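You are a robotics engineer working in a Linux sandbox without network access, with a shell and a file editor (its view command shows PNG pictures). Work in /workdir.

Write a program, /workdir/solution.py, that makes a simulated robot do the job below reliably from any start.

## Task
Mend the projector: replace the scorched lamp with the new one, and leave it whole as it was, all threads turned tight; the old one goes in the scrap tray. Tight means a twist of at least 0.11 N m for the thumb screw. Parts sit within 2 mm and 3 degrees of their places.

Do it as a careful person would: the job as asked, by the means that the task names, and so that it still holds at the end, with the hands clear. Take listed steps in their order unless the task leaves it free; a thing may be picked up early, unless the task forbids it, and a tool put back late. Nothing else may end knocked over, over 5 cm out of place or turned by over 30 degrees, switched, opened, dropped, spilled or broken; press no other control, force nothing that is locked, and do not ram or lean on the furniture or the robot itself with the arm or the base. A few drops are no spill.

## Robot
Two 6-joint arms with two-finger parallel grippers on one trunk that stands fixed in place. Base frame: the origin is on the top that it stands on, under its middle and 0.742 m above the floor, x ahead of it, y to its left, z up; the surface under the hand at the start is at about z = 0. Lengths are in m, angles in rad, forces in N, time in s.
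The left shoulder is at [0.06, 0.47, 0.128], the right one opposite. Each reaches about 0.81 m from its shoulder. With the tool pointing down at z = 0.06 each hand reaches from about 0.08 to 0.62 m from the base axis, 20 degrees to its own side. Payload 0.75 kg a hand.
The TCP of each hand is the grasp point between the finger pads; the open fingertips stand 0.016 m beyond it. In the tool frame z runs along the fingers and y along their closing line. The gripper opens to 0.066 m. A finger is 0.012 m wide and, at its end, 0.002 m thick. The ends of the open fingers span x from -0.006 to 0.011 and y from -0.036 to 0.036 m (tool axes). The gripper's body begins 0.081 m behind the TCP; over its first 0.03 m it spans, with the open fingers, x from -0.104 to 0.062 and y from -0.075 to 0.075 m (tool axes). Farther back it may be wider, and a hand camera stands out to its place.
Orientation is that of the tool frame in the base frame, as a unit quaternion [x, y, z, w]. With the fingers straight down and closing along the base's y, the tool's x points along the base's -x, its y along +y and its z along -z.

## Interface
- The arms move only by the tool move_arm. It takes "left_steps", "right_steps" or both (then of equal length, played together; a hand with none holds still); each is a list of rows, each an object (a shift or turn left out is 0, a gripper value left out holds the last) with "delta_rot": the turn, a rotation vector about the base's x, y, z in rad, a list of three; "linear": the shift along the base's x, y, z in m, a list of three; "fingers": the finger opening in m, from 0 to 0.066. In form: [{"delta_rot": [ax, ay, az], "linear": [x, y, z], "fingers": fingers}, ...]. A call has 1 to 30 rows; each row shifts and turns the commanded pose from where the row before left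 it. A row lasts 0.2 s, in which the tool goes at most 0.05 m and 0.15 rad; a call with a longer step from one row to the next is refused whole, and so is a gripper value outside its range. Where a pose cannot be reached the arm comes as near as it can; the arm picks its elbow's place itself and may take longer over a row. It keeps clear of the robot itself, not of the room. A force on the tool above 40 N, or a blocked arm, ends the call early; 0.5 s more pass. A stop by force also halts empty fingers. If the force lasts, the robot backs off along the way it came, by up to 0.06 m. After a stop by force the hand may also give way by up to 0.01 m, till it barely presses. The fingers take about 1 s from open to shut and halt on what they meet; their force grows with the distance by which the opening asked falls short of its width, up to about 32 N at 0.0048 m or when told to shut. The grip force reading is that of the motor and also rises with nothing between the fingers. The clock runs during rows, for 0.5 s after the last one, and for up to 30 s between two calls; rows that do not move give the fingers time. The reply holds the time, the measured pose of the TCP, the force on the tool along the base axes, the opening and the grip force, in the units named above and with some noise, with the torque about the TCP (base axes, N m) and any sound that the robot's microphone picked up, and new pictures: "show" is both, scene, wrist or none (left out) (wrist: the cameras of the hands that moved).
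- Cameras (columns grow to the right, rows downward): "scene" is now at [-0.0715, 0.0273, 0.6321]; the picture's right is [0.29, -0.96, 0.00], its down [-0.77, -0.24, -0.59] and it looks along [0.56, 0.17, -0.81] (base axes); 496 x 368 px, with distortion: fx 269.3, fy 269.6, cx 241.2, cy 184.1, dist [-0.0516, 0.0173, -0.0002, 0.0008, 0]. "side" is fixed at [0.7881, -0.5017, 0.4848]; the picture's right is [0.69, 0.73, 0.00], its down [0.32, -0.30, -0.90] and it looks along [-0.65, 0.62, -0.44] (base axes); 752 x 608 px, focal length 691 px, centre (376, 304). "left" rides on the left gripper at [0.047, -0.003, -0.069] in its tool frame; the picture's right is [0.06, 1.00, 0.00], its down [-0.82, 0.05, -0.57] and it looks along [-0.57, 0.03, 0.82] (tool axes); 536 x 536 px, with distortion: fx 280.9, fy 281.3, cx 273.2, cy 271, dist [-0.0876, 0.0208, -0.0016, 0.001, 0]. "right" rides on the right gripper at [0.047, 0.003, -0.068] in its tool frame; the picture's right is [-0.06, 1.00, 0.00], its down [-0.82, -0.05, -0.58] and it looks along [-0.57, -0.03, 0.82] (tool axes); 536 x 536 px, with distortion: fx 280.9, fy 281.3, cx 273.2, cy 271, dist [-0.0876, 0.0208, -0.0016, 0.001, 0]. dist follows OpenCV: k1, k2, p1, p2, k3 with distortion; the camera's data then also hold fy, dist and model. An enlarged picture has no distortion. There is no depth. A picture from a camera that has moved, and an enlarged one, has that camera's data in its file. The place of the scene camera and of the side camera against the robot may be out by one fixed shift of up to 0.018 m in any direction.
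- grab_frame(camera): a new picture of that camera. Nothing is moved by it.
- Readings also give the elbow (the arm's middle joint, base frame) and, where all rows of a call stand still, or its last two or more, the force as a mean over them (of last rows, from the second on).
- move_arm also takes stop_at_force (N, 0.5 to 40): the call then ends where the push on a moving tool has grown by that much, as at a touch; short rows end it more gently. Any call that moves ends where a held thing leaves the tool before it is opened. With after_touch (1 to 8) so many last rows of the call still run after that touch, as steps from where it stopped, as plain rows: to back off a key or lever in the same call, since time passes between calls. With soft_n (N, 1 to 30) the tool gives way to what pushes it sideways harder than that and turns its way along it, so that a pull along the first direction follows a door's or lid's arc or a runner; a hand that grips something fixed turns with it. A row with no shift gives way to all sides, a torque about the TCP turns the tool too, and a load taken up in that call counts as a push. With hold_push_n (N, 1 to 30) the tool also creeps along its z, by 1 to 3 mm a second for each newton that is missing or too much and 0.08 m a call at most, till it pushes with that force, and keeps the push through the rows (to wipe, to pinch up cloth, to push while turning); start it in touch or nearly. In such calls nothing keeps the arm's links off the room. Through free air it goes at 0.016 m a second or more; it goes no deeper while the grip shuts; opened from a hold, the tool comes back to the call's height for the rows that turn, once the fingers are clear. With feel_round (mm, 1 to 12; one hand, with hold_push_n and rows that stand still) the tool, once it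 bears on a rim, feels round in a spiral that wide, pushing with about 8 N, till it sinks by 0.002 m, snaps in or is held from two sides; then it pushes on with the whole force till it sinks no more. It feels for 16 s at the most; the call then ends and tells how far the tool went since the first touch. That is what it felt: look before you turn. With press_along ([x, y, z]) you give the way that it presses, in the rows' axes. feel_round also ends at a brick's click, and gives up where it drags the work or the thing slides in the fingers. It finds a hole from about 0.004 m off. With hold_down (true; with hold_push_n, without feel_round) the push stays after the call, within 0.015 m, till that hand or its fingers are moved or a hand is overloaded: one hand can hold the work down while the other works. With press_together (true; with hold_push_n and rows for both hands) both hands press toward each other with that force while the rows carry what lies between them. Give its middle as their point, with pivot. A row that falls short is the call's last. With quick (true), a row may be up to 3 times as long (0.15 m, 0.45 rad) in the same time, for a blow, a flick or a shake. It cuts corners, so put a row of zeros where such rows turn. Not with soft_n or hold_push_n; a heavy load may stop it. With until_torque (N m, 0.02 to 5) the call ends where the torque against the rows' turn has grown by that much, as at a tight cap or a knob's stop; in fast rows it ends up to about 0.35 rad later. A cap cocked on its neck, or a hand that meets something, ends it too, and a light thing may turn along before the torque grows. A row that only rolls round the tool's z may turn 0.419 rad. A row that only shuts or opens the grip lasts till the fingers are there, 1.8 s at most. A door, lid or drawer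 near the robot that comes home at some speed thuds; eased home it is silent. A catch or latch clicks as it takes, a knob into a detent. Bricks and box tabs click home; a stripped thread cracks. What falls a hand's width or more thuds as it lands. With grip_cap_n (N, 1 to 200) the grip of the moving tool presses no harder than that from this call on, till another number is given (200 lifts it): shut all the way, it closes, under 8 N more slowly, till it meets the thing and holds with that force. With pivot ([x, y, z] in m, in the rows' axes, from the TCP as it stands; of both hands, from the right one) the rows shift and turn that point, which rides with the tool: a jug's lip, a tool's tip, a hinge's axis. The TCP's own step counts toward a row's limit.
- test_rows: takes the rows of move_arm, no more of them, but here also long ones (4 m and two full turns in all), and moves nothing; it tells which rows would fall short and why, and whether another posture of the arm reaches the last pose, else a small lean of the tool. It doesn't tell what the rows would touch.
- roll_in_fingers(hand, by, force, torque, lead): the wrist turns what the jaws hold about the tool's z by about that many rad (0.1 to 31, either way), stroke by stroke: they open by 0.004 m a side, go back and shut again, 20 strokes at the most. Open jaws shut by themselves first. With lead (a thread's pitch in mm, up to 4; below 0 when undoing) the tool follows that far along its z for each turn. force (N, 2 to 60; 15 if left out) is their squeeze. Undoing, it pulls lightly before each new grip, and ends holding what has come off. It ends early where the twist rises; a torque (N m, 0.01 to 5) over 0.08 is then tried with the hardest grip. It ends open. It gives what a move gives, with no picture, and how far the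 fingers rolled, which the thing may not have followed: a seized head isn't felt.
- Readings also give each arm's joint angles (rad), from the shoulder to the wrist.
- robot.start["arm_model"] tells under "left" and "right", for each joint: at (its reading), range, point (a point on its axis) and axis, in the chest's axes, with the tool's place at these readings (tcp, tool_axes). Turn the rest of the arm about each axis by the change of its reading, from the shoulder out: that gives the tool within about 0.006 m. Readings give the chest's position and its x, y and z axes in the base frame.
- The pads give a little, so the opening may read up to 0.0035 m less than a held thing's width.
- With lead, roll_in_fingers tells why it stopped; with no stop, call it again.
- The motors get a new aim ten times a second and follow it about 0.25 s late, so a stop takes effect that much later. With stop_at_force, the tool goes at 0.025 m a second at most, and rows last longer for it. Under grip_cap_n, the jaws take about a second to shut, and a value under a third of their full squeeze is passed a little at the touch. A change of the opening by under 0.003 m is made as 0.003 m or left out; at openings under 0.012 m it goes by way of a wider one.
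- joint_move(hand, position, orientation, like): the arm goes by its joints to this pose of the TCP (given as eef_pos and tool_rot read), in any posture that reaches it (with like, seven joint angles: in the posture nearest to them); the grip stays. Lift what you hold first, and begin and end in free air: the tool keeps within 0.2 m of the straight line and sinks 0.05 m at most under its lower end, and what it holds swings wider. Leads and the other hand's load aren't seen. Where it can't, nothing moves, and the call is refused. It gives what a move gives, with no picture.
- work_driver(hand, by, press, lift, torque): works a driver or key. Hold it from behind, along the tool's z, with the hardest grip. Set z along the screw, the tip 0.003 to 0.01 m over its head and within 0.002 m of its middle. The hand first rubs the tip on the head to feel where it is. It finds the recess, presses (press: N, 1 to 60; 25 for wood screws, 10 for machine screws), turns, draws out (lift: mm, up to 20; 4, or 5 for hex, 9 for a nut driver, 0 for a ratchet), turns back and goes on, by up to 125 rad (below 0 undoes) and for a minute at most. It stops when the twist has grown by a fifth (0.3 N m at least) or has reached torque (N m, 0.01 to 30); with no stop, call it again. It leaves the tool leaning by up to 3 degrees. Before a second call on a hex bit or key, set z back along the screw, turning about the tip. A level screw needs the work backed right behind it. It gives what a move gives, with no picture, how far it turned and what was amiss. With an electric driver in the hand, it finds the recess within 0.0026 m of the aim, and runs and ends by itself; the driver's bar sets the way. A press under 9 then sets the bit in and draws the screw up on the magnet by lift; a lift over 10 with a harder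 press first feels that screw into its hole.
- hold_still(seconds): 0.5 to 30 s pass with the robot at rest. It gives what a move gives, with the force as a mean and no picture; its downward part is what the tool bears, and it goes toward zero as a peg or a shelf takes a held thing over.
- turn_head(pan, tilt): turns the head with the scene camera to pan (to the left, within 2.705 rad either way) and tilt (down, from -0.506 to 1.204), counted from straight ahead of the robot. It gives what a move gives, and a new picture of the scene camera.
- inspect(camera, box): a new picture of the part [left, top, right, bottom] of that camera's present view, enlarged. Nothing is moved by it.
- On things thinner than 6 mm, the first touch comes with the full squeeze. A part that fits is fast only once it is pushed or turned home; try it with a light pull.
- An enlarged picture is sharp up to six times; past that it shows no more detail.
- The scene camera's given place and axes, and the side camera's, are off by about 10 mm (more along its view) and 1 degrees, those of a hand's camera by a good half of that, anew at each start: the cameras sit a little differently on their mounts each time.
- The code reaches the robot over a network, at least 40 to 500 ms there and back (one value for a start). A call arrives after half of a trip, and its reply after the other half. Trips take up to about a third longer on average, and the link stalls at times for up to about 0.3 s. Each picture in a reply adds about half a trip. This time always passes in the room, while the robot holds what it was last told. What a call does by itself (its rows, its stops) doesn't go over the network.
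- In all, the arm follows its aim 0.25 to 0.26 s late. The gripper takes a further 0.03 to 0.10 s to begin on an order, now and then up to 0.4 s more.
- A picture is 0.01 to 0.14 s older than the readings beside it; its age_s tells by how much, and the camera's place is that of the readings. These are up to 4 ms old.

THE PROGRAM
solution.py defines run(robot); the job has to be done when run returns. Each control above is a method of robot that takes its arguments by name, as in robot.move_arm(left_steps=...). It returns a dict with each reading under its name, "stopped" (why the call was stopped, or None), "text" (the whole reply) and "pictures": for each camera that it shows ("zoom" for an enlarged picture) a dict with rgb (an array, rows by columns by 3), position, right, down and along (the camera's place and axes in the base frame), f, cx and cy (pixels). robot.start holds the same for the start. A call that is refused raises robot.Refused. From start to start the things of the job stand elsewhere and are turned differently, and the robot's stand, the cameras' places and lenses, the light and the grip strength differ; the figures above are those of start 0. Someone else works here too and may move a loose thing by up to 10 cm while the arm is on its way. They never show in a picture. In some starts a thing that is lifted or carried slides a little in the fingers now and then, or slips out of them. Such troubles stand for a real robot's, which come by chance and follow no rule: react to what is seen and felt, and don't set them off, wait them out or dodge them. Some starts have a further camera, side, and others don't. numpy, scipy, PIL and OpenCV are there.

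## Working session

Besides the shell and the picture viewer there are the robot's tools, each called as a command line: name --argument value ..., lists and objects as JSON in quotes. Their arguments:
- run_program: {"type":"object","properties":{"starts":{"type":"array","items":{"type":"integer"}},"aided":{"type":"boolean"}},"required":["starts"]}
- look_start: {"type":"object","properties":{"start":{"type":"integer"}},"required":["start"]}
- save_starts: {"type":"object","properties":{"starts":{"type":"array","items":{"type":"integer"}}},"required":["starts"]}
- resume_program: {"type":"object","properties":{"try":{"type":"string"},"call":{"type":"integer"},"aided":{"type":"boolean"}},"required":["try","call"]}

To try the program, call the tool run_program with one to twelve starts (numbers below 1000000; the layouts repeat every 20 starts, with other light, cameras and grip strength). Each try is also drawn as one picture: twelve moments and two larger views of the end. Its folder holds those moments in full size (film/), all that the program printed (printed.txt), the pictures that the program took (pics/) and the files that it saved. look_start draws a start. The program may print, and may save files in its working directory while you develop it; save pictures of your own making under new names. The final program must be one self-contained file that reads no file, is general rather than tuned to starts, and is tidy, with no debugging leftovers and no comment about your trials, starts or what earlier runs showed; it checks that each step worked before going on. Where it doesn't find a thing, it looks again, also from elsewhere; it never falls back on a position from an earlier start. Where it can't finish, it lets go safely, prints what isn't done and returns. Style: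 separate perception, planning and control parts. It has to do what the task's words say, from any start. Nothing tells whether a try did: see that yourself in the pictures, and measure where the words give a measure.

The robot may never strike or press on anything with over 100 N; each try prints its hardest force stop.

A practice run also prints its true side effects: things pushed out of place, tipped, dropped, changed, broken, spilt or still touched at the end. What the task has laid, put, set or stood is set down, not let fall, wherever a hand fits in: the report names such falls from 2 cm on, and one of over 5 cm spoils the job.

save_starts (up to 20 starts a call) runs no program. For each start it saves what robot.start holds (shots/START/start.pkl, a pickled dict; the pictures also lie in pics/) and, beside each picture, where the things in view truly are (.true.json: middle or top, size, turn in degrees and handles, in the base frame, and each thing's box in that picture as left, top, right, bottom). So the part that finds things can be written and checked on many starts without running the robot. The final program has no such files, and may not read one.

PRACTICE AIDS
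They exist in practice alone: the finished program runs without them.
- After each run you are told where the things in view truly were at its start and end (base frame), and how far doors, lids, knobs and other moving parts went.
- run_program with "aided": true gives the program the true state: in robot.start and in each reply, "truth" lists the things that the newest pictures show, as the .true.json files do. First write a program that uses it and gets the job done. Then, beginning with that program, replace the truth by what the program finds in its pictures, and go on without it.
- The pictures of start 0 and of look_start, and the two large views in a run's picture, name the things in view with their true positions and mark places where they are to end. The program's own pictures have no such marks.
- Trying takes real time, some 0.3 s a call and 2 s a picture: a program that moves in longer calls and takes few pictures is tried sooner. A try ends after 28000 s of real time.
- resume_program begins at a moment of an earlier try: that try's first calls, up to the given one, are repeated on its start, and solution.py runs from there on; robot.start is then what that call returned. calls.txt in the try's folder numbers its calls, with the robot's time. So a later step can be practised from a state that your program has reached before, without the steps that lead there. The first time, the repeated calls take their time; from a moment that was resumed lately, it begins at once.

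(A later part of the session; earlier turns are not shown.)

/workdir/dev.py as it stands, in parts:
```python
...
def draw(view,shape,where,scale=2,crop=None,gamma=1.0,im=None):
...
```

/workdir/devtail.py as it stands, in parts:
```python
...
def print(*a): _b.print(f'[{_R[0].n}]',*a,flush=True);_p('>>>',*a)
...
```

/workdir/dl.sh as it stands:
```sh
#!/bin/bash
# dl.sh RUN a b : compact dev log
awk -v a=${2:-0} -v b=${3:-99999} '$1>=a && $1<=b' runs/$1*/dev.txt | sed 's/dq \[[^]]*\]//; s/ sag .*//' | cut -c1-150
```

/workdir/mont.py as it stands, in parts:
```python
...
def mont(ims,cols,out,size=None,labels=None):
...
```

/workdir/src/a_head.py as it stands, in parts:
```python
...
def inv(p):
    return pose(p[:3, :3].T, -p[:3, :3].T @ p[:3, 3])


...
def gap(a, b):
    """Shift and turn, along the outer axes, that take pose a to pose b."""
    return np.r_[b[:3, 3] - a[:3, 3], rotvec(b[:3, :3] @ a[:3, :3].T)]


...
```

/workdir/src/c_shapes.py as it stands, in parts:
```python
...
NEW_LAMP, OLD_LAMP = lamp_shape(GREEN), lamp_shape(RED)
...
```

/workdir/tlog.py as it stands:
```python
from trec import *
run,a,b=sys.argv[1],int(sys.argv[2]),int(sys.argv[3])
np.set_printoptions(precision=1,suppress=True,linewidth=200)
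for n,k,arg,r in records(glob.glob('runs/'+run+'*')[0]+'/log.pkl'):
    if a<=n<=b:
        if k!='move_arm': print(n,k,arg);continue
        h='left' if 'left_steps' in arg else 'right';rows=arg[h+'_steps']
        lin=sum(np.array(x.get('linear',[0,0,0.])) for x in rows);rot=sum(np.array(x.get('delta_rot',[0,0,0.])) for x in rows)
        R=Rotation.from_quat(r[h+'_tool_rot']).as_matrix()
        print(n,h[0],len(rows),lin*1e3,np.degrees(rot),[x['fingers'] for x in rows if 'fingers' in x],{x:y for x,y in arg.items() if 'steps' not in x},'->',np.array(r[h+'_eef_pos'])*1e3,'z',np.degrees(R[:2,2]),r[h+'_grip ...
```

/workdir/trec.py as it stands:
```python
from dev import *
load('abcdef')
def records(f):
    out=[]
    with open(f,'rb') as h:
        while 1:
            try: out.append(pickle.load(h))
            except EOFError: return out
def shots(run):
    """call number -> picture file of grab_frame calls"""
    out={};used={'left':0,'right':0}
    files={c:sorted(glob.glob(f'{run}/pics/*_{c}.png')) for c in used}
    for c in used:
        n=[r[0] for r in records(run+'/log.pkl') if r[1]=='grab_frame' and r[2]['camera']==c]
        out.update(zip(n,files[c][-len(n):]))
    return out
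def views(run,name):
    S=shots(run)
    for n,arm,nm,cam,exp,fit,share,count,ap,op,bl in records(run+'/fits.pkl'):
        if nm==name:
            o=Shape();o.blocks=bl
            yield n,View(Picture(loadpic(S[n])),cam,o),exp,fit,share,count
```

```bash
cd /workdir && ./dl.sh 032_start44 | grep "cover True" | tail -2; ./dl.sh 032_start27 95 | grep -v "spot . projector"; python3 tlog.py 032_start27 166 200 | cut -c1-160
```

```text
 367   558   spot l cover True 1.00/410 d [-0.  0.1 -0.1][-0. -0. -0.]  local [-0.4 0.9 -1.6][-0.2 -0.9 -0.1]
 461   703   spot r cover True 0.99/404 d [-0.3 -0.2 0. ][ 0.1 -0.2 0.2]  local [-0.7 0.6 -1.6][-0.2 -1.1 0. ]
  98   176   screw 1 24.98
 105   188   screw 1 25.27
 111   199   screw 1 25.54
 113   202 STEP 3 undo the right screw
 115   214   travel l [0.33 0.47 0.25] miss [1.3 2.1 7.1] 12s
 117   221   travel r [0.26  0.025 0.222] miss [ 6.9  3.7 13.3] 6s
 118   221   mount r 0.76 [ 0.  0.1 -0. ][0. 0. 0.1]
 118   221   spot r cover True 1.00/387 d [ 0.1 -0.1 -0.7][ 0.2 -0.2 0.1]  local [ 0.3 -0.1 -1.8][-0. -0.9 0.1]
 118   221   spot screw -1 0.90/24 [ 0.2 -0.1 -0.7][-0.3 -0.6 0. ]
 119   224   travel r [ 0.275 -0.006  0.158] miss [1.9 1.8 2.7] 3s
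 121   226   screw -1 20.52
 131   242   screw -1 21.32
 141   257   screw -1 21.97
 148   269   screw -1 22.72
 154   281   screw -1 23.46
 161   293   screw -1 24.09
 169   306   screw -1 24.84
 176   318 >>> undo the right screw: the right screw does not stand in its insert
 179   323 STEP 3 undo the right screw
 182   333   travel r [0.264 0.022 0.222] miss [ 1.6  6.7 16.2] 9s
 183   333   spot r cover True 1.00/387 d [-0.7 -0.5 0.2][ 0.  0. -0.3]  local [-0.4 -0.6 -1.6][-0. -0.9 -0.2]
 183   333   spot screw -1 0.81/22 [1.5 0.7 3.1][ -1.5 -28.4  0. ]
 184   338   travel r [ 0.256 -0.008  0.175] miss [ 1.5  6.1 18.8] 5s
 185   338   spot r cover True 1.00/324 d [-0.3 -0.3 0.7][0.2 0.1 0.2]  local [-0.7 -1. -0.9][ 0.2 -0.8 0. ]
 185   338   spot screw -1 0.95/24 [ 2.2 -2.3 4.1][ -9.3 -27.  0. ]
 187   340   spot r cover True 1.00/218 d [-0. -0.1 -0. ][-0.2 0.  0.1]  local [-0.8 -1.1 -0.9][-0. -0.7 0.1]
 187   340   spot screw -1 0.75/18 [ 0.1 -1.7 6.8][ -9.6 -27.  0. ]
 190   342   spot r cover True 1.00/189 d [-0.2 0.1 0.2][-0.1 0. -0. ]  local [-1. -1. -0.7][-0.1 -0.7 0.1]
 190   342   spot screw -1 0.68/17 [1.1 0.7 6.2][ -1. -28.9  0. ]
 197   356   travel r [0.262 0.025 0.223] miss [ 1.5  5.5 17. ] 5s
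 198   356   spot r cover True 1.00/384 d [ 1.1 1.4 -0.9][ 0.1 -0.2 0.2]  local [ 0.1 0.4 -1.6][-0. -0.9 0.3]
 198   356   spot screw -1 0.90/28 [-1.7 -1.5 5.8][-0.4 26.3 0. ]
 198   356 >>> undo the right screw: the right arm has no free way to [ 0.29 -0.01  0.18]
 198   356 STEP 3 undo the right screw
 199   359   travel r [0.266 0.025 0.222] miss [1.7 2.5 9. ] 2s
 200   359   spot r cover True 1.00/382 d [ 0.  0. -0.1][-0. -0. -0.]  local [ 0.1 0.4 -1.7][-0.1 -0.9 0.3]
 200   359   spot screw -1 0.82/27 [-1.7 -0.8 5. ][ 1.5 27.  0. ]
 201   366   travel r [ 0.292 -0.009  0.178] miss [2.3 3.1 6.4] 7s
 202   366   spot r cover True 1.00/280 d [-0.2 0.  1.3][-0.2 0.7 -0. ]  local [-0.1 0.4 -0.4][-0.3 -0.2 0.3]
 202   366   spot screw -1 0.73/22 [ 2.4 -0.7 1.9][1.5 2.7 0. ]
 202   366 >>> undo the right screw: the right screw has been moved
 203   367 >>> undo the right screw: the right arm cannot reach [ 0.3  -0.01  0.22]
 204   368 >>> undo the right screw: the right arm cannot reach [ 0.3  -0.01  0.22]
 205   369 >>> put things down: the right arm cannot reach [ 0.3  -0.01  0.22]
 207   377   travel r [ 0.33 -0.47  0.25] miss [ 1.3  3.  24.9] 8s
 207   377 >>> Not done: undo the right screw; take the cover off; put the old lamp in the tray; put the new lamp in; put the cover back; tighten the 
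 207   377 >>> END t 377 cpu 12
166 r 14 [0. 0. 0.] [ -3.3  -8.2 325.9] [] {} -> [272.3  -9.3 138.8] z [ 0.  -0.1] 0.0208 [-0.3, 0.3, 1.0]  
167 r 1 [0. 0. 0.] [0. 0. 0.] [0.036] {} -> [272.8  -9.5 139.1] z [ 0.3 -0.1] 0.0357 [-0.2, -0.1, -0.5]  
168 r 14 [0. 0. 0.] [   3.3    8.2 -326.2] [] {'until_torque': 0.15} -> [271.9  -9.4 136.6] z [ 0.1 -0.1] 0.0357 [3.5, 6.8, 1.4]  
169 grab_frame {'camera': 'right'}
170 r 2 [-0.6  0.9  2.6] [0.2 0.2 0.2] [] {} -> [271.5  -9.5 137.2] z [ 0.1 -0.2] 0.0357 [-1.7, -3.9, -3.8]  
171 r 2 [ 0.1 -0.8 -3.1] [-0.3 -0.   0.3] [] {} -> [271.5  -9.1 136.2] z [ 0.2 -0. ] 0.0357 [2.8, 8.1, 3.2]  
172 r 1 [0. 0. 0.] [0. 0. 0.] [0.0] {'grip_cap_n': 20} -> [272.   -9.8 137.7] z [ 0.3 -0.2] 0.0208 [3.2, 6.2, 5.0]  
173 r 14 [0. 0. 0.] [ -2.4  -7.4 325.8] [] {} -> [270.8 -10.2 141. ] z [-0.3 -0.1] 0.0208 [-1.0, -2.5, 0.0]  
174 r 1 [0. 0. 0.] [0. 0. 0.] [0.036] {} -> [270.3  -9.9 141. ] z [-0.  -0.3] 0.0357 [-0.4, -2.7, -0.2]  
175 r 14 [0. 0. 0.] [   2.4    7.5 -326.5] [] {'until_torque': 0.15} -> [271.3 -10.4 137. ] z [ 0.1 -0.2] 0.0357 [-1.5, -2.3, -3.5]  
176 grab_frame {'camera': 'right'}
177 r 2 [-0. -0. -0.] [-0.  -0.   0.6] [] {} -> [271.4 -10.5 137.8] z [ 0.1 -0.3] 0.0357 [-2.2, -5.5, -3.2]  
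178 r 1 [0. 0. 0.] [0. 0. 0.] [0.0437] {} -> [271.4 -10.5 137.8] z [ 0.1 -0.3] 0.0437 [-1.6, -3.9, -0.5]  
179 r 4 [-1.  -1.5 43.3] [ 0.7 -0.3  0.1] [] {} -> [271.4 -10.8 174.6] z [ 0.1 -0.3] 0.0437 [0.2, -0.8, -4.5]  
180 r 1 [0. 0. 0.] [0. 0. 0.] [0.036] {} -> [271.1 -10.7 174.6] z [ 0.1 -0.2] 0.036 [1.2, 2.2, -3.1]  
181 r 30 [-10.4  28.2  40.6] [  4.5 -24.4 144.5] [] {} -> [261.9  18.2 210.9] z [ 3.8 11.4] 0.036 [2.4, 4.9, -1.3]  
182 r 7 [-1.1  3.5  5.6] [-0.1 -5.1 17.6] [] {} -> [260.2  22.3 217.1] z [ 4.4 13.1] 0.036 [3.8, 7.7, 0.2]  
183 grab_frame {'camera': 'right'}
184 r 18 [ -4.3 -30.  -51.4] [ -4.2  -1.6 -71.6] [] {} -> [255.9  -8.8 183.9] z [14.8 -1.2] 0.036 [-0.3, -2.4, 0.9]  
185 grab_frame {'camera': 'right'}
186 r 3 [  3.3   7.5 -11.1] [-7.2  2.  -1.9] [] {} -> [258.2  -2.9 169.4] z [12.6 -8.9] 0.036 [-3.5, -12.6, -3.9]  
187 grab_frame {'camera': 'right'}
188 r 3 [  3.3  -3.4 -15.9] [-0.9 -0.1 -1. ] [] {} -> [259.   -5.3 154.6] z [12.5 -9.9] 0.036 [0.9, 3.2, 3.5]  
189 r 2 [1.1 1.5 7.1] [ 0.5 -0.1  0.5] [] {} -> [260.1  -4.2 159.6] z [12.6 -9.7] 0.036 [-3.4, -11.1, -3.3]  
190 grab_frame {'camera': 'right'}
191 r 3 [  3.3  -4.9 -14.9] [ 9.2 -1.9  1.9] [] {} -> [264.2  -8.  134.2] z [14.3 -1.7] 0.036 [2.7, 12.3, 1.2]  
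192 r 2 [ 1.9 -0.6  3.6] [ 0.1 -0.7  0.8] [] {} -> [264.8  -8.2 136.7] z [14.5 -1.5] 0.036 [2.3, 9.4, -0.5]  
193 r 1 [0. 0. 0.] [0. 0. 0.] [0.0] {'grip_cap_n': 15} -> [265.9  -7.8 138.1] z [14.9 -1. ] 0.0211 [3.6, 11.0, 0.9]  
194 r 7 [12.8  0.3 -7.5] [ 1.  29.   0.6] [] {} -> [280.8  -9.7 141.9] z [-13.1   1.1] 0.0211 [-6.3, -10.2, -3.1]  
195 r 1 [0. 0. 0.] [0. 0. 0.] [0.036] {} -> [281.5 -10.3 141.7] z [-12.8   1. ] 0.036 [2.1, 2.4, 0.9]  
196 r 4 [ 7.  -1.9 29. ] [-0.2 -0.2 -0.5] [] {} -> [286.6 -10.7 170.3] z [-13.1   0.8] 0.036 [-7.3, -11.2, -4.9]  
197 r 20 [-26.8  31.1  63.2] [ 16.9 -28.8  69.3] [] {} -> [263.7  23.  219.9] z [ 4.6 12.6] 0.036 [6.0, 13.0, 3.9]  
198 grab_frame {'camera': 'right'}
199 r 6 [1.  1.3 9.9] [ 1.4 -0.4 -1.4] [] {} -> [264.2  24.3 227.3] z [ 5.3 13.4] 0.036 [3.3, 6.8, -0.3]  
200 grab_frame {'camera': 'right'}
```

```bash
cd /workdir && ./dl.sh 032_start45 255 440 | grep -v -E "spot . projector True 0.[789]|travel|settle" | cut -c1-110 | head -90
```

```text
 255   430   spot l new lamp True 0.88/271 d [-0.2 0.2 0.3][ 0.1 -0. -0. ]  
 257   432   spot l new lamp True 0.87/259 d [-0.  0. -0.3][ 0. -0. -0.]  
 261   436   closed 0.012 0.0113
 263   443   spot l new lamp True 0.74/175 d [ 1.1 0.4 -4.7][ 1.6 -0.5 -0.3]  
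 265   445   spot l new lamp True 0.75/172 d [ 0. -0.2 -0. ][-1.2 0.2 0.4]  
 268   448   spot l new lamp True 0.76/175 d [-0. -0. 0.][-0.1 -0.  0. ]  
 268   448   aim 6 1.1
 270   450   spot l new lamp True 0.82/167 d [0. 0. 0.][ 0.1 -0. -0. ]  
 272   452   spot l new lamp True 0.81/156 d [ 0. -0.1 -0. ][-0.2 -0.1 0.1]  
 273   455 >>> put the new lamp in: the new lamp catches in the bay
 276   463   spot l new lamp True 0.84/193 d [ 0. 0. -0.][-0.1 0.2 0. ]  
 282   470   touch True [-0.3 -0.1 -0.9][-0.4 -0.1 -0. ]
 284   474 STEP 6 put the new lamp in
 286   478   spot l new lamp True 0.81/271 d [ 0.7 -0.2 0.5][ 0.4 -1.4 0.3]  
 286   478  pick new lamp 0.012 lean 16 [302.3 330.  55.5][ 0. -1.4 0.2]
 288   482   spot l new lamp True 0.88/289 d [0. 0.4 0.3][0.3 1.5 0.1]  
 290   483   spot l new lamp True 0.85/264 d [-0.3 -0.1 -0.1][-0. 0. -0.]  
 292   485   spot l new lamp True 0.83/249 d [ 0.1 0.1 -0.1][-0. -0. -0.1]  
 295   488   closed 0.012 0.0113
 297   495   spot l new lamp True 0.77/181 d [ 0.5 -0.1 -6.4][ 0.1 -0.5 -0.3]  
 299   496   spot l new lamp True 0.72/173 d [-0.  0.3 -0.2][ 2.5 -0.4 -0.4]  
 302   499   spot l new lamp True 0.74/176 d [ 0. -0.1 0. ][-0.9 0.1 0.1]  
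 304   501   spot l new lamp True 0.77/181 d [ 0. -0.1 0.1][-1.  0.1 0.1]  
 307   503   spot l new lamp True 0.76/178 d [ 0. -0.1 0.1][-0.7 0.1 0.1]  
 309   505   spot l new lamp True 0.78/183 d [-0. -0. 0.][-0.1 0.  0. ]  
 312   508   spot l new lamp True 0.75/178 d [0. 0. 0.][ 0.1 -0. -0. ]  
 312   508   aim 16 0.9
 314   510   spot l new lamp True 0.76/180 d [-0. 0. -0.][ 0.1 -0.  0. ]  
 315   513 >>> put the new lamp in: the new lamp catches in the bay
 318   521   spot l new lamp True 0.86/212 d [ 0. -0.2 -6.5][-0.9 0.1 -0. ]  
 322   525   touch True [-0.1 1. -0.5][-0.4 -0.5 0.1]
 325   530 STEP 6 put the new lamp in
 327   534   spot l new lamp True 0.82/276 d [ 0.5 -0.4 0.1][ 0.3 -1.2 0. ]  
 327   534  pick new lamp 0.012 lean 16 [302.4 330.9 55.4][-0.1 -1.4 0.1]
 329   538   spot l new lamp True 0.87/285 d [0. 1. 0.5][0.4 1.5 0.2]  
 331   540   spot l new lamp True 0.85/263 d [-0.3 -0.5 -0.4][ 0. -0.1 0. ]  
 333   541   spot l new lamp True 0.83/250 d [-0.3 -0.1 -0.2][-0. -0. -0.]  
 335   544   closed 0.012 0.0113
 337   550   spot l new lamp True 0.76/178 d [-0.7 0. -3.1][ 0.1 -0.5 -0.3]  
 339   552   spot l new lamp True 0.75/177 d [ 0. -0. -0.][ 0.1 -0. -0.1]  
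 342   555   spot l new lamp True 0.76/180 d [-0. -0. -0.][-0.1 -0.  0.1]  
 344   556   spot l new lamp True 0.67/162 d [-0.  0.3 -0.2][ 2.7 -0.2 -0.3]  
 347   558   spot l new lamp True 0.68/164 d [-0. -0.1 0. ][-0.3 0. -0. ]  
 347   558   aim 11 1.2
 350   562   spot l new lamp True 0.63/153 d [-0.  0. -0.1][ 0.4 0.1 -0.1]  
 352   563   spot l new lamp True 0.75/181 d [ 0. -0.1 0.2][-1.3 -0.  0.2]  
 355   566   spot l new lamp True 0.60/144 d [-0.  0.2 -0.2][ 2.1 -0.1 -0.1]  
 357   568   spot l new lamp True 0.61/147 d [-0. -0.1 -0.1][-0.5 0. -0.2]  
 357   568   aim 8 0.9
 360   571   spot l new lamp True 0.71/170 d [ 0. -0.1 0.2][-1.1 0.2 0.2]  
 362   572   spot l new lamp True 0.77/183 d [-0. -0.2 0. ][-1.1 0.  0.1]  
 365   575   spot l new lamp True 0.75/176 d [ 0. -0.1 0.1][-0.8 0.1 0.1]  
 367   576   spot l new lamp True 0.72/174 d [-0.  0.3 -0.2][ 2.2 -0.1 -0.2]  
 370   578   spot l new lamp True 0.70/170 d [-0. -0.1 0.1][-0.8 -0.1 0.1]  
 372   580   spot l new lamp True 0.72/170 d [ 0. -0.1 0. ][-0.8 0.  0.1]  
 372   580   aim 13 0.9
 375   583   spot l new lamp True 0.75/177 d [ 0. -0.1 0.1][-0.6 0.1 0.1]  
 377   585   spot l new lamp True 0.76/180 d [ 0. -0. -0.][-0.1 0.1 0. ]  
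 377   585   aim 3 0.7
 379   588 >>> put the new lamp in: the new lamp catches at the bay's rim
 381   595   spot l new lamp True 0.83/195 d [0. 0. 0.][-0.2 -0.1 0.2]  
 384   599   touch True [-1.2 0.4 2.7][-0.5 -0.  0.1]
 386   602 STEP 6 put the new lamp in
 388   606   spot l new lamp True 0.85/286 d [-0.1 -0.5 -2.8][ 0.6 -1.  0. ]  
 388   606  pick new lamp 0.012 lean 16 [300.6 330.1 55.8][ 0.1 -0.9 0.1]
 390   610   spot l new lamp True 0.88/290 d [0.4 0.8 0.3][0.2 1. 0.1]  
 392   612   spot l new lamp True 0.85/263 d [-0.1 -0.1 -0.4][-0.1 0. -0.1]  
 394   614   spot l new lamp True 0.84/250 d [-0.1 -0.  0. ][ 0.1 0.1 -0. ]  
 398   618   closed 0.012 0.0113
 400   625   spot l new lamp True 0.76/178 d [ 0.5 0.5 -0.1][ 0.3 -0.3 -0.3]  
 402   626   spot l new lamp True 0.71/170 d [ 0.  0.3 -0.1][ 2. -0.3 -0.1]  
 405   629   spot l new lamp True 0.72/170 d [-0. -0.1 0. ][-0.4 -0. -0.1]  
 407   630   spot l new lamp True 0.77/181 d [ 0. -0.1 0.1][-1. -0.  0.2]  
 410   633   spot l new lamp True 0.75/175 d [ 0. -0.1 0.1][-0.7 0.2 0. ]  
 412   634   spot l new lamp True 0.75/178 d [-0.  0.3 -0.1][ 2.1 -0.2 -0.1]  
 415   637   spot l new lamp True 0.71/170 d [-0. -0.1 0.1][-0.8 -0. -0.1]  
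 415   637   aim 16 1.1
 417   639   spot l new lamp True 0.76/177 d [ 0. -0.1 0.1][-1.3 0.2 0.2]  
 419   642   spot l new lamp True 0.83/162 d [0. 0. 0.][-0.2 -0. -0.1]  
 421   646   push -4.0 True moved [-0.3 0.4 -3.2][ 0.2 0. -0. ] F [2.5, -6.7, 2.6] 0.0113
 422   647   push -8.0 True moved [-0.  0.1 -2.2][ 0.3 0.1 -0.1] F [1.4, -4.9, 7.3] 0.0113
 423   648   push -12.0 True moved [ 0.  0. -0.2][ 0. -0.2 0. ] F [0.6, -1.2, 10.1] 0.0113
 424   650    ! move_arm {'heard': 'snap'}
 424   650   push -16.0 True moved [ 0.6 -0.5 -1. ][0.1 0.1 0.1] F [0.4, -0.6, 12.3] 0.0113
 428   654   spot l new lamp True 0.61/150 d [ 0.5 -0.9 0.2][-1.  0.6 0.4]  local [ 0.2 -0.1 -25.5][-0.6 0.6 0
 428   654 STEP 7 put the cover back
 430   657   spot l cover True 0.97/382 d [-0.2 0.  0.2][0. 0. 0.]  local [-43.1 171.6  5.7][ 0.  0.4 -45.1]
 430   657   spot screw 1 1.00/27 [ 0.4 -0.7 -0.3][0.7 0.1 0. ]
 430   657   spot screw -1 1.00/28 [ 0.6 -0.5 0.2][0.2 0.4 0. ]
 430   657  pick cover 0.012 lean 8 [179.1 119.4 111.8][ -0.1  0.3 -45.3]
```

```bash
cd /workdir && python3 tlog.py 032_start45 268 275 | cut -c1-150 | grep -v grab;  python3 tlog.py 032_start45 312 317 | cut -c1-150| grep -v grab; python3 tlog.py 032_start45 347 349 | cut -c1-150| grep -v grab; python3 tlog.py 032_start45 415 420 | cut -c1-150| grep -v grab; python3 - <<'E'
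from trec import *
run='runs/032_start45'
V={n:(v,f) for n,v,e,f,s,c in views(run,'new lamp')}
P={n:f for n,v,e,f,s,c in views(run,'projector')}
ims=[]
ns=(268,270,272,312,314,344)
for n in ns:
    v,f=V[n];im=draw(v,NEW_LAMP,f,3,gamma=.55);cv2.imwrite(f'/tmp/a{n}.png',im[:900,350:1350])
    print(n,(gap(np.eye(4),inv(P[n])@f)*[1e3,1e3,1e3,57.3,57.3,57.3]).round(1))
mont([f'/tmp/a{n}.png' for n in ns],3,'/tmp/m.jpg',(640,576),[str(n) for n in ns])
E
```

```text
269 l 5 [  1.8   0.5 -16.1] [ 0.5 -0.4  0.2] [] {} -> [219.6 -55.  180.7] z [ -0.1 -16.6] 0.0113 [2.9, -8.1, 2.3]  
271 l 8 [ -3.8  -1.2 -27.8] [-0.3  0.3 -0. ] [] {} -> [218.6 -54.2 153.4] z [ -0.1 -16.5] 0.0113 [2.1, -7.4, 1.5]  
273 l 10 [  0.4  -1.1 -35.6] [-0.1 -0.1  0. ] [] {} -> [218.4 -54.4 125.2] z [  0.  -17.1] 0.0113 [1.1, -1.6, 1.9]  
274 l 30 [ 86.6 386.7   4.1] [ 2.  -1.4  1. ] [] {} -> [303.2 331.5 134.1] z [  1.7 -15.8] 0.0113 [0.4, 1.1, 2.3]  
275 l 3 [ -0.2   0.5 -26.1] [ 0.1 -0.   0. ] [] {} -> [302. 332. 107.] z [  1.6 -15.9] 0.0113 [1.1, -0.7, 1.9]  
313 l 6 [-2.2  1.4 -4.1] [-1.4 -0.   0.2] [] {} -> [219.3 -55.8 189.6] z [ -0.1 -16.7] 0.0113 [3.9, -7.2, 8.8]  
315 l 11 [ -0.   -0.7 -48.2] [1.6 0.6 0.3] [] {} -> [218.9 -55.6 146.6] z [ -0.4 -16. ] 0.0113 [2.2, -3.8, 1.9]  
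316 l 30 [ 84.3 385.5 -43. ] [ 0.7 -1.6  1. ] [] {} -> [300.5 329.1 109.8] z [  0.8 -15.8] 0.0113 [0.9, -0.4, 1.7]  
317 l 1 [0. 0. 0.] [0. 0. 0.] [] {} -> [300.7 329.  109.6] z [  0.7 -15.9] 0.0113 [0.8, -0.2, 2.4]  
348 l 5 [ -2.3   0.1 -14.7] [ 0.4 -0.7 -0.1] [] {} -> [219.5 -54.8 189. ] z [  0.1 -19.9] 0.0113 [4.4, -11.2, 4.2]  
349 l 3 [ 0.2 -0.8 16.6] [-0.3  0.1  0.4] [] {} -> [216.9 -54.6 204.4] z [  0.1 -19.8] 0.0113 [-2.0, 6.5, -6.9]  
416 l 5 [ -1.4  -2.1 -27. ] [ 2.1 -0.  -0.5] [] {} -> [219.4 -54.3 187. ] z [  0.  -18.6] 0.0113 [2.4, -2.8, 1.8]  
418 l 10 [ -0.5  -1.5 -35.8] [1.5 0.1 0.8] [] {} -> [218.2 -55.  152.2] z [  0.4 -17.5] 0.0113 [1.1, -1.4, 2.4]  
420 l 11 [ -0.7  -1.  -36. ] [ 0.3  0.2 -0.4] [] {} -> [218.  -55.7 116.7] z [  0.3 -17.1] 0.0113 [1.2, -0.6, 2.1]  
268 [-0.7 -0.2 61.9 -0.4  0.  -0.2]
270 [ 0.8  0.3 42.9  0.2  0.  -0.1]
272 [-0.1  1.1 15.7  0.1  0.1  0.1]
312 [ 0.7 -0.2 62.3  0.1 -0.1 -0.2]
314 [ 0.4  0.3 51.1 -0.4 -0.2 -0.2]
344 [-0.5  2.2 63.8  2.6 -0.3 -0.1]
```

View /tmp/m.jpg

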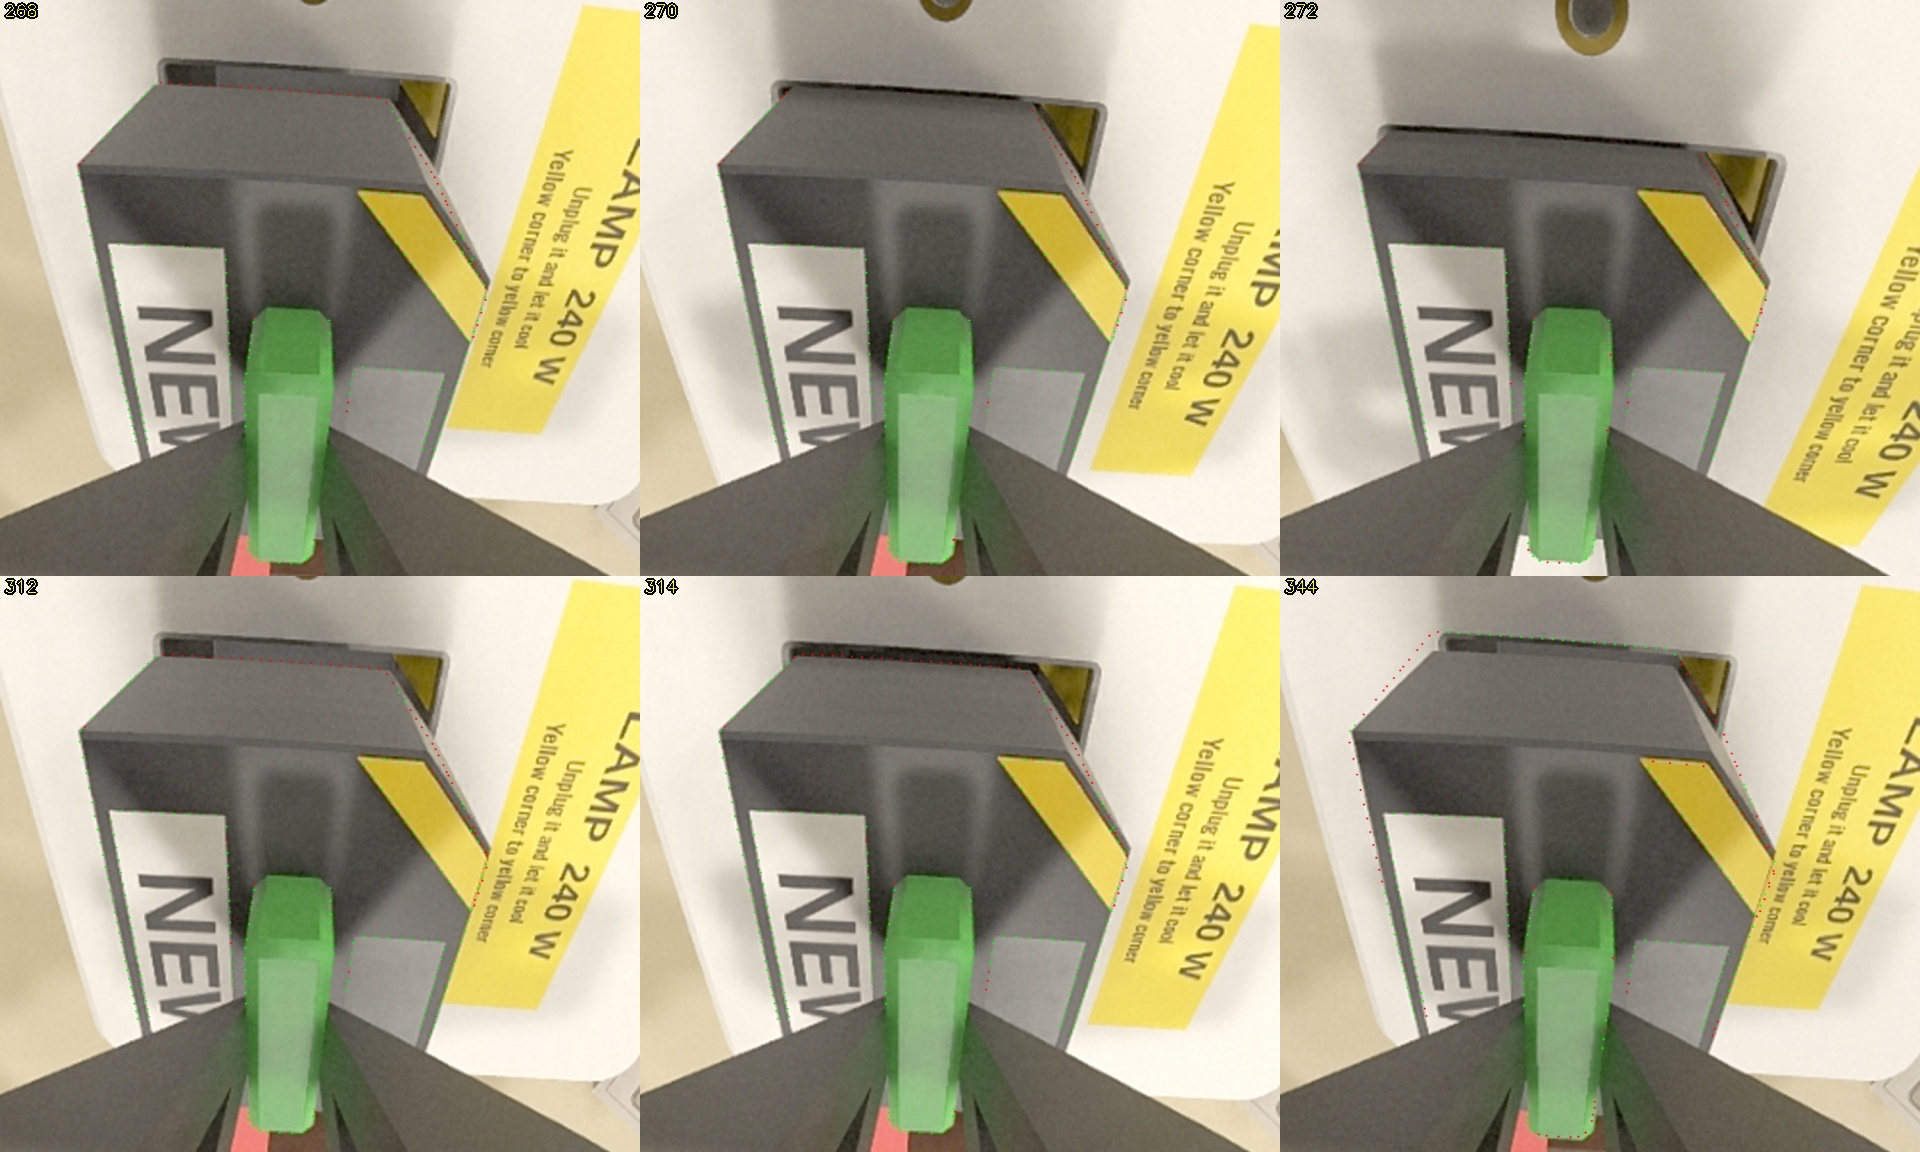

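```bash
cd /workdir && wc -l src/*.py && cat src/f_arm.py
```

```text
   76 src/a_head.py
  325 src/b_fit.py
  111 src/c_shapes.py
  181 src/d_find.py
  330 src/e_plan.py
  254 src/f_arm.py
  638 src/g_job.py
 1915 total


# ----------------------------------------------------------------------------------------------
# Control: the arms and the head
# ----------------------------------------------------------------------------------------------

class Trouble(Exception):
    """A step did not work."""


class Arm:
    """One soft arm with its hand and camera. Poses given and returned are true ones, as far as known."""

    STICKING = np.array([2.5, 11, 7, 3, 4, 4]) * 1e-3         # how far each joint trails its command
    STIFFNESS = np.array([150, 345, 365, 60, 120, 10.0])      # N m per rad
    ROUGH, FINE = (2 * MM, 3 * MM, 0.03), (1 * MM, 1.6 * MM, 0.016)     # misses sideways, in height, in turn

    def __init__(self, robot, name):
        self.robot, self.name = robot, name
        self.kinematics = Kinematics(robot.start["arm_model"][name], np.array(robot.start["chest position"]))
        self.planner = Planner(self.kinematics)
        self.side = np.sign(self.kinematics.shoulder[1])
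        self.load = None
        self.heard = ""
        self.take(robot.start)
        self.aimed = levelled(self.read, self.read[2, 3])     # the commanded pose; the hands start pointing down
        self.sag = self.lead                                  # the part of the lead that only bears the arm's weight
        reach = self.kinematics.forward(self.joints)[1][:3]
        self.doubt = np.linalg.inv(np.eye(6) / 0.05 ** 2 + reach.T @ reach / 0.007 ** 2)     # covariance of the offsets
        self.learnt_at = np.full(6, np.inf)
        picture = Picture(robot.start["pictures"][name])
        self.mount = self.nominal_mount = inv(self.read) @ picture.reported
        self.mount_share = 0.0
        self.calibrate(picture)

    def take(self, reply):
        """Keep the readings of a reply."""
        name = self.name
        self.read = pose(Rotation.from_quat(reply[name + "_tool_rot"]).as_matrix(), reply[name + "_eef_pos"])
        rounded = np.array(reply[name + "_joint angles"])[self.kinematics.used]
        exact = self.kinematics.solve(self.read, rounded)
        self.read_joints = rounded if exact is None else exact
        self.opening = reply[name + "_grip_width"]
        self.twist = -np.array(reply[name + "_torque"]) @ self.read[:3, 2]
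        self.heard += reply["text"]

    @property
    def joints(self):
        return self.read_joints + self.kinematics.offsets

    @property
    def pose(self):
        return self.kinematics.chain(self.joints)[0]

    @property
    def lead(self):
        """The commanded joint angles less the read ones."""
        commanded = self.kinematics.solve(self.aimed, self.read_joints)
        return np.zeros(6) if commanded is None else commanded - self.read_joints

    @property
    def trail(self):
        """The part of the lead that works against friction or presses on something."""
        return self.lead - self.sag

    @trail.setter
    def trail(self, trail):
        self.sag = self.lead - trail

    def links(self):
        """Blocks round the upper arm, the forearm and the hand."""
        points = self.kinematics.chain(self.joints)[2]
        palm = Shape(box(-104, 62, -45, 45, -150, -81), box(-45, 45, -75, 75, -120, -81), box(-15, 15, -45, 45, -81, 16))
        return Shape(post(points[1], points[2], 0.04), post(points[2], points[4], 0.035),
                     post(points[4], points[5], 0.04), palm.placed(self.pose))

    def picture(self):
        return Picture(self.robot.grab_frame(camera=self.name)["pictures"][self.name])

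    def view(self, picture, obstacles):
        return View(picture, self.pose @ self.mount, Shape(obstacles, gripper_blocks(self.opening).placed(self.pose)))

    def calibrate(self, picture):
        """Measure how the camera sits on the empty hand, if the fingers show better than before."""
        mount, fit = hand_camera_mount(picture, self.nominal_mount, self.opening)
        if fit.share > self.mount_share:
            self.mount, self.mount_share = mount, fit.share

    def learn(self, seen, rest, noise):
        """Refine the joints' offsets by a thing that is seen at one pose and must be at another.

        noise tells how well its height and its turns about x, y and z are known. Gives its pose as seen after that.
        """
        ahead, miss = inv(self.pose) @ seen, gap(seen, rest)[2:]
        _, axes, points = self.kinematics.chain(self.joints)
        slopes = np.c_[np.cross(axes, seen[:3, 3] - points), axes].T[2:]
        weight = np.linalg.inv(slopes @ self.doubt @ slopes.T + np.diag(np.square(noise)))
        if np.abs(self.read_joints - self.learnt_at)[:5].max() > 0.1 and miss @ weight @ miss < 36:
            gain = self.doubt @ slopes.T @ weight
            self.kinematics.offsets = self.kinematics.offsets + gain @ miss
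            self.doubt = self.doubt - gain @ slopes @ self.doubt + np.eye(6) * 0.002 ** 2
            self.learnt_at = self.read_joints
        return self.pose @ ahead

    def send(self, rows, **options):
        """Play rows; tells whether they all ran."""
        for k in range(0, len(rows), 30):
            reply = self.robot.move_arm(**{self.name + "_steps": rows[k:k + 30]}, **options)
            self.take(reply)
            ran = not reply["stopped"] and "out of reach" not in reply["text"]
            for row in rows[k:k + 30]:
                self.aimed = moved(self.aimed, np.r_[row.get("linear", [0, 0, 0]), row.get("delta_rot", [0, 0, 0])])
            if not ran:
                self.aimed = self.read
            if self.load is not None and ("left the tool" in reply["text"] or self.opening < 0.004):
                lost = self.let_load_be()
                raise Trouble(f"the {lost.name} slipped from the fingers")
            if not ran:
                return False
        return True

    def let_load_be(self):
        thing, self.load = self.load, None
        thing.put(thing.pose)
        return thing

    def command(self, aims):
        """Lead the command through joint angles; tells whether nothing stopped it."""
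        tools = [self.aimed] + [self.kinematics.chain(joints - self.kinematics.offsets + self.sag)[0] for joints in aims]
        rows = []
        for before, after in zip(tools, tools[1:]):
            way = gap(before, after)
            count = int(max(np.linalg.norm(way[:3]) / 0.045, np.linalg.norm(way[3:]) / 0.14)) + 1
            rows += [{"linear": (way[:3] / count).tolist(), "delta_rot": (way[3:] / count).tolist()}] * count
        return self.send(rows + [{}])

    def slack(self):
        """The part of the trail that the joints' friction explains."""
        return np.clip(self.trail, -self.STICKING, self.STICKING)

    def follow(self, path, touching=False):
        """Go along a path of poses, with each joint's command ahead of it by its sticking.

        When touching, a shortfall is kept in mind as pressure; else it is taken for friction.
        """
        track = self.planner.follows(self.joints, path)
        if track is None:
            raise Trouble(f"the {self.name} arm cannot reach {np.round(path[-1][:3, 3], 2)}")
        rest, trail, aims = track[0], self.slack(), []
        for joints in track[1:]:
            going = np.abs(joints - rest) > 0.0012
            trail = np.where(going, np.sign(joints - rest) * self.STICKING, trail)
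            rest = np.where(going, joints, rest)
            aims.append(joints + trail)
        if not self.command(aims):
            raise Trouble(f"the {self.name} arm was stopped on its way")
        if not touching:
            self.trail = np.where((self.joints - track[0]) * np.sign(trail) > 0.0015, trail, self.slack())

    def move(self, target, step=0.012, touching=False):
        self.follow(straight(self.pose, target, step, 0.1), touching)

    def travel(self, goal, obstacles):
        """Go to a pose round the obstacles."""
        load = None if self.load is None else apply(self.load.local, self.load.points)
        path = self.planner.route(self.joints, self.pose, goal, self.opening, obstacles, load)
        if path is None:
            raise Trouble(f"the {self.name} arm has no free way to {np.round(goal[:3, 3], 2)}")
        self.follow(path)

    def miss(self, target):
        """How far the tool is from a pose sideways, in height and in turn."""
        miss = gap(self.pose, target)
        return np.array([np.hypot(*miss[:2]), abs(miss[2]), np.linalg.norm(miss[3:])])

    def settle(self, target, within):
        """Go to a pose in free air. The joints stick and slip, so the move is repeated, with ever wider bounds."""
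        for attempt in range(12):
            if np.all(self.miss(target) < np.array(within) * max(1.0, 0.7 + 0.15 * attempt)):
                return
            self.move(target)
        raise Trouble(f"the {self.name} hand does not get to its place")

    def push(self, force):
        """Bear on what the hand holds with about this force; tells whether nothing stopped it."""
        joints = self.joints
        lead = self.kinematics.forward(joints)[1][:3].T @ force / self.STIFFNESS
        lead += np.clip(8 * lead, -self.STICKING, self.STICKING)
        return self.command([joints + self.trail + (lead - self.trail) * part for part in (0.5, 1)])

    def ease(self):
        """Take the pressure off."""
        if np.abs(self.trail - self.slack()).max() > 0.002:
            self.command([self.joints + self.slack()])

    def centre(self):
        """Bring the command to where the arm is, so that it has no reason to creep."""
        self.command([self.joints])

    def touch_down(self, expected, beyond=0.016):
        """Lower the load to about a pose and on till it rests; tells whether it does."""
        for depth in np.arange(0.002, beyond, 0.003):
            target = shift(z=-depth) @ expected
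            self.move(target, 0.005, touching=True)
            if self.pose[2, 3] - target[2, 3] > 0.003:
                self.ease()
                return True
        self.ease()
        return False

    def roll(self, angle, step=0.41, **options):
        """Turn the wrist's last joint alone; tells whether nothing stopped it."""
        count = int(abs(angle) / step) + 1
        return self.send([{"delta_rot": (self.aimed[:3, 2] * angle / count).tolist()}] * count, **options)

    def room_to_roll(self, sense):
        """How far the wrist can still turn about the tool's z in that sense."""
        return 2.85 - sense * self.kinematics.roll_sense * self.read_joints[5]

    def open(self, opening):
        if self.load is not None:
            self.let_load_be()
        if abs(self.opening - opening) > 0.003:
            self.send([{"fingers": opening}])

    def close(self, width, squeeze=200):
        """Shut the fingers on something of that width."""
        self.send([{"fingers": 0.0}], grip_cap_n=squeeze)
        if not -0.0045 < self.opening - width < 0.003:
            raise Trouble(f"the {self.name} hand holds {self.opening / MM:.0f} mm instead of {width / MM:.0f} mm")


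class Head:
    """The head with the scene camera."""

    GLANCES = [(0.15, 1.1), (0.8, 1.15), (-0.6, 1.15), (0.3, 0.8)]

    def __init__(self, robot):
        self.robot = robot
        self.error = np.eye(4)        # takes the camera's reported pose to its true one

    def views(self, obstacles):
        for pan, tilt in self.GLANCES:
            picture = Picture(self.robot.turn_head(pan=pan, tilt=tilt)["pictures"]["scene"])
            yield View(picture, self.error @ picture.reported, obstacles)

    def zoom(self, view, point, radius):
        """An enlarged view round a point of the present one."""
        size = np.array([view.picture.width, view.picture.height])
        half = radius * view.picture.focal[0] / np.linalg.norm(point - view.camera[:3, 3]) * size / size[1]
        middle = np.clip(view.pixels(point), half, size - half)
        reply = self.robot.inspect(camera="scene", box=np.r_[middle - half, middle + half].astype(int).tolist())
        picture = Picture(reply["pictures"]["zoom"])
        return View(picture, self.error @ picture.reported, view.obstacles)
```

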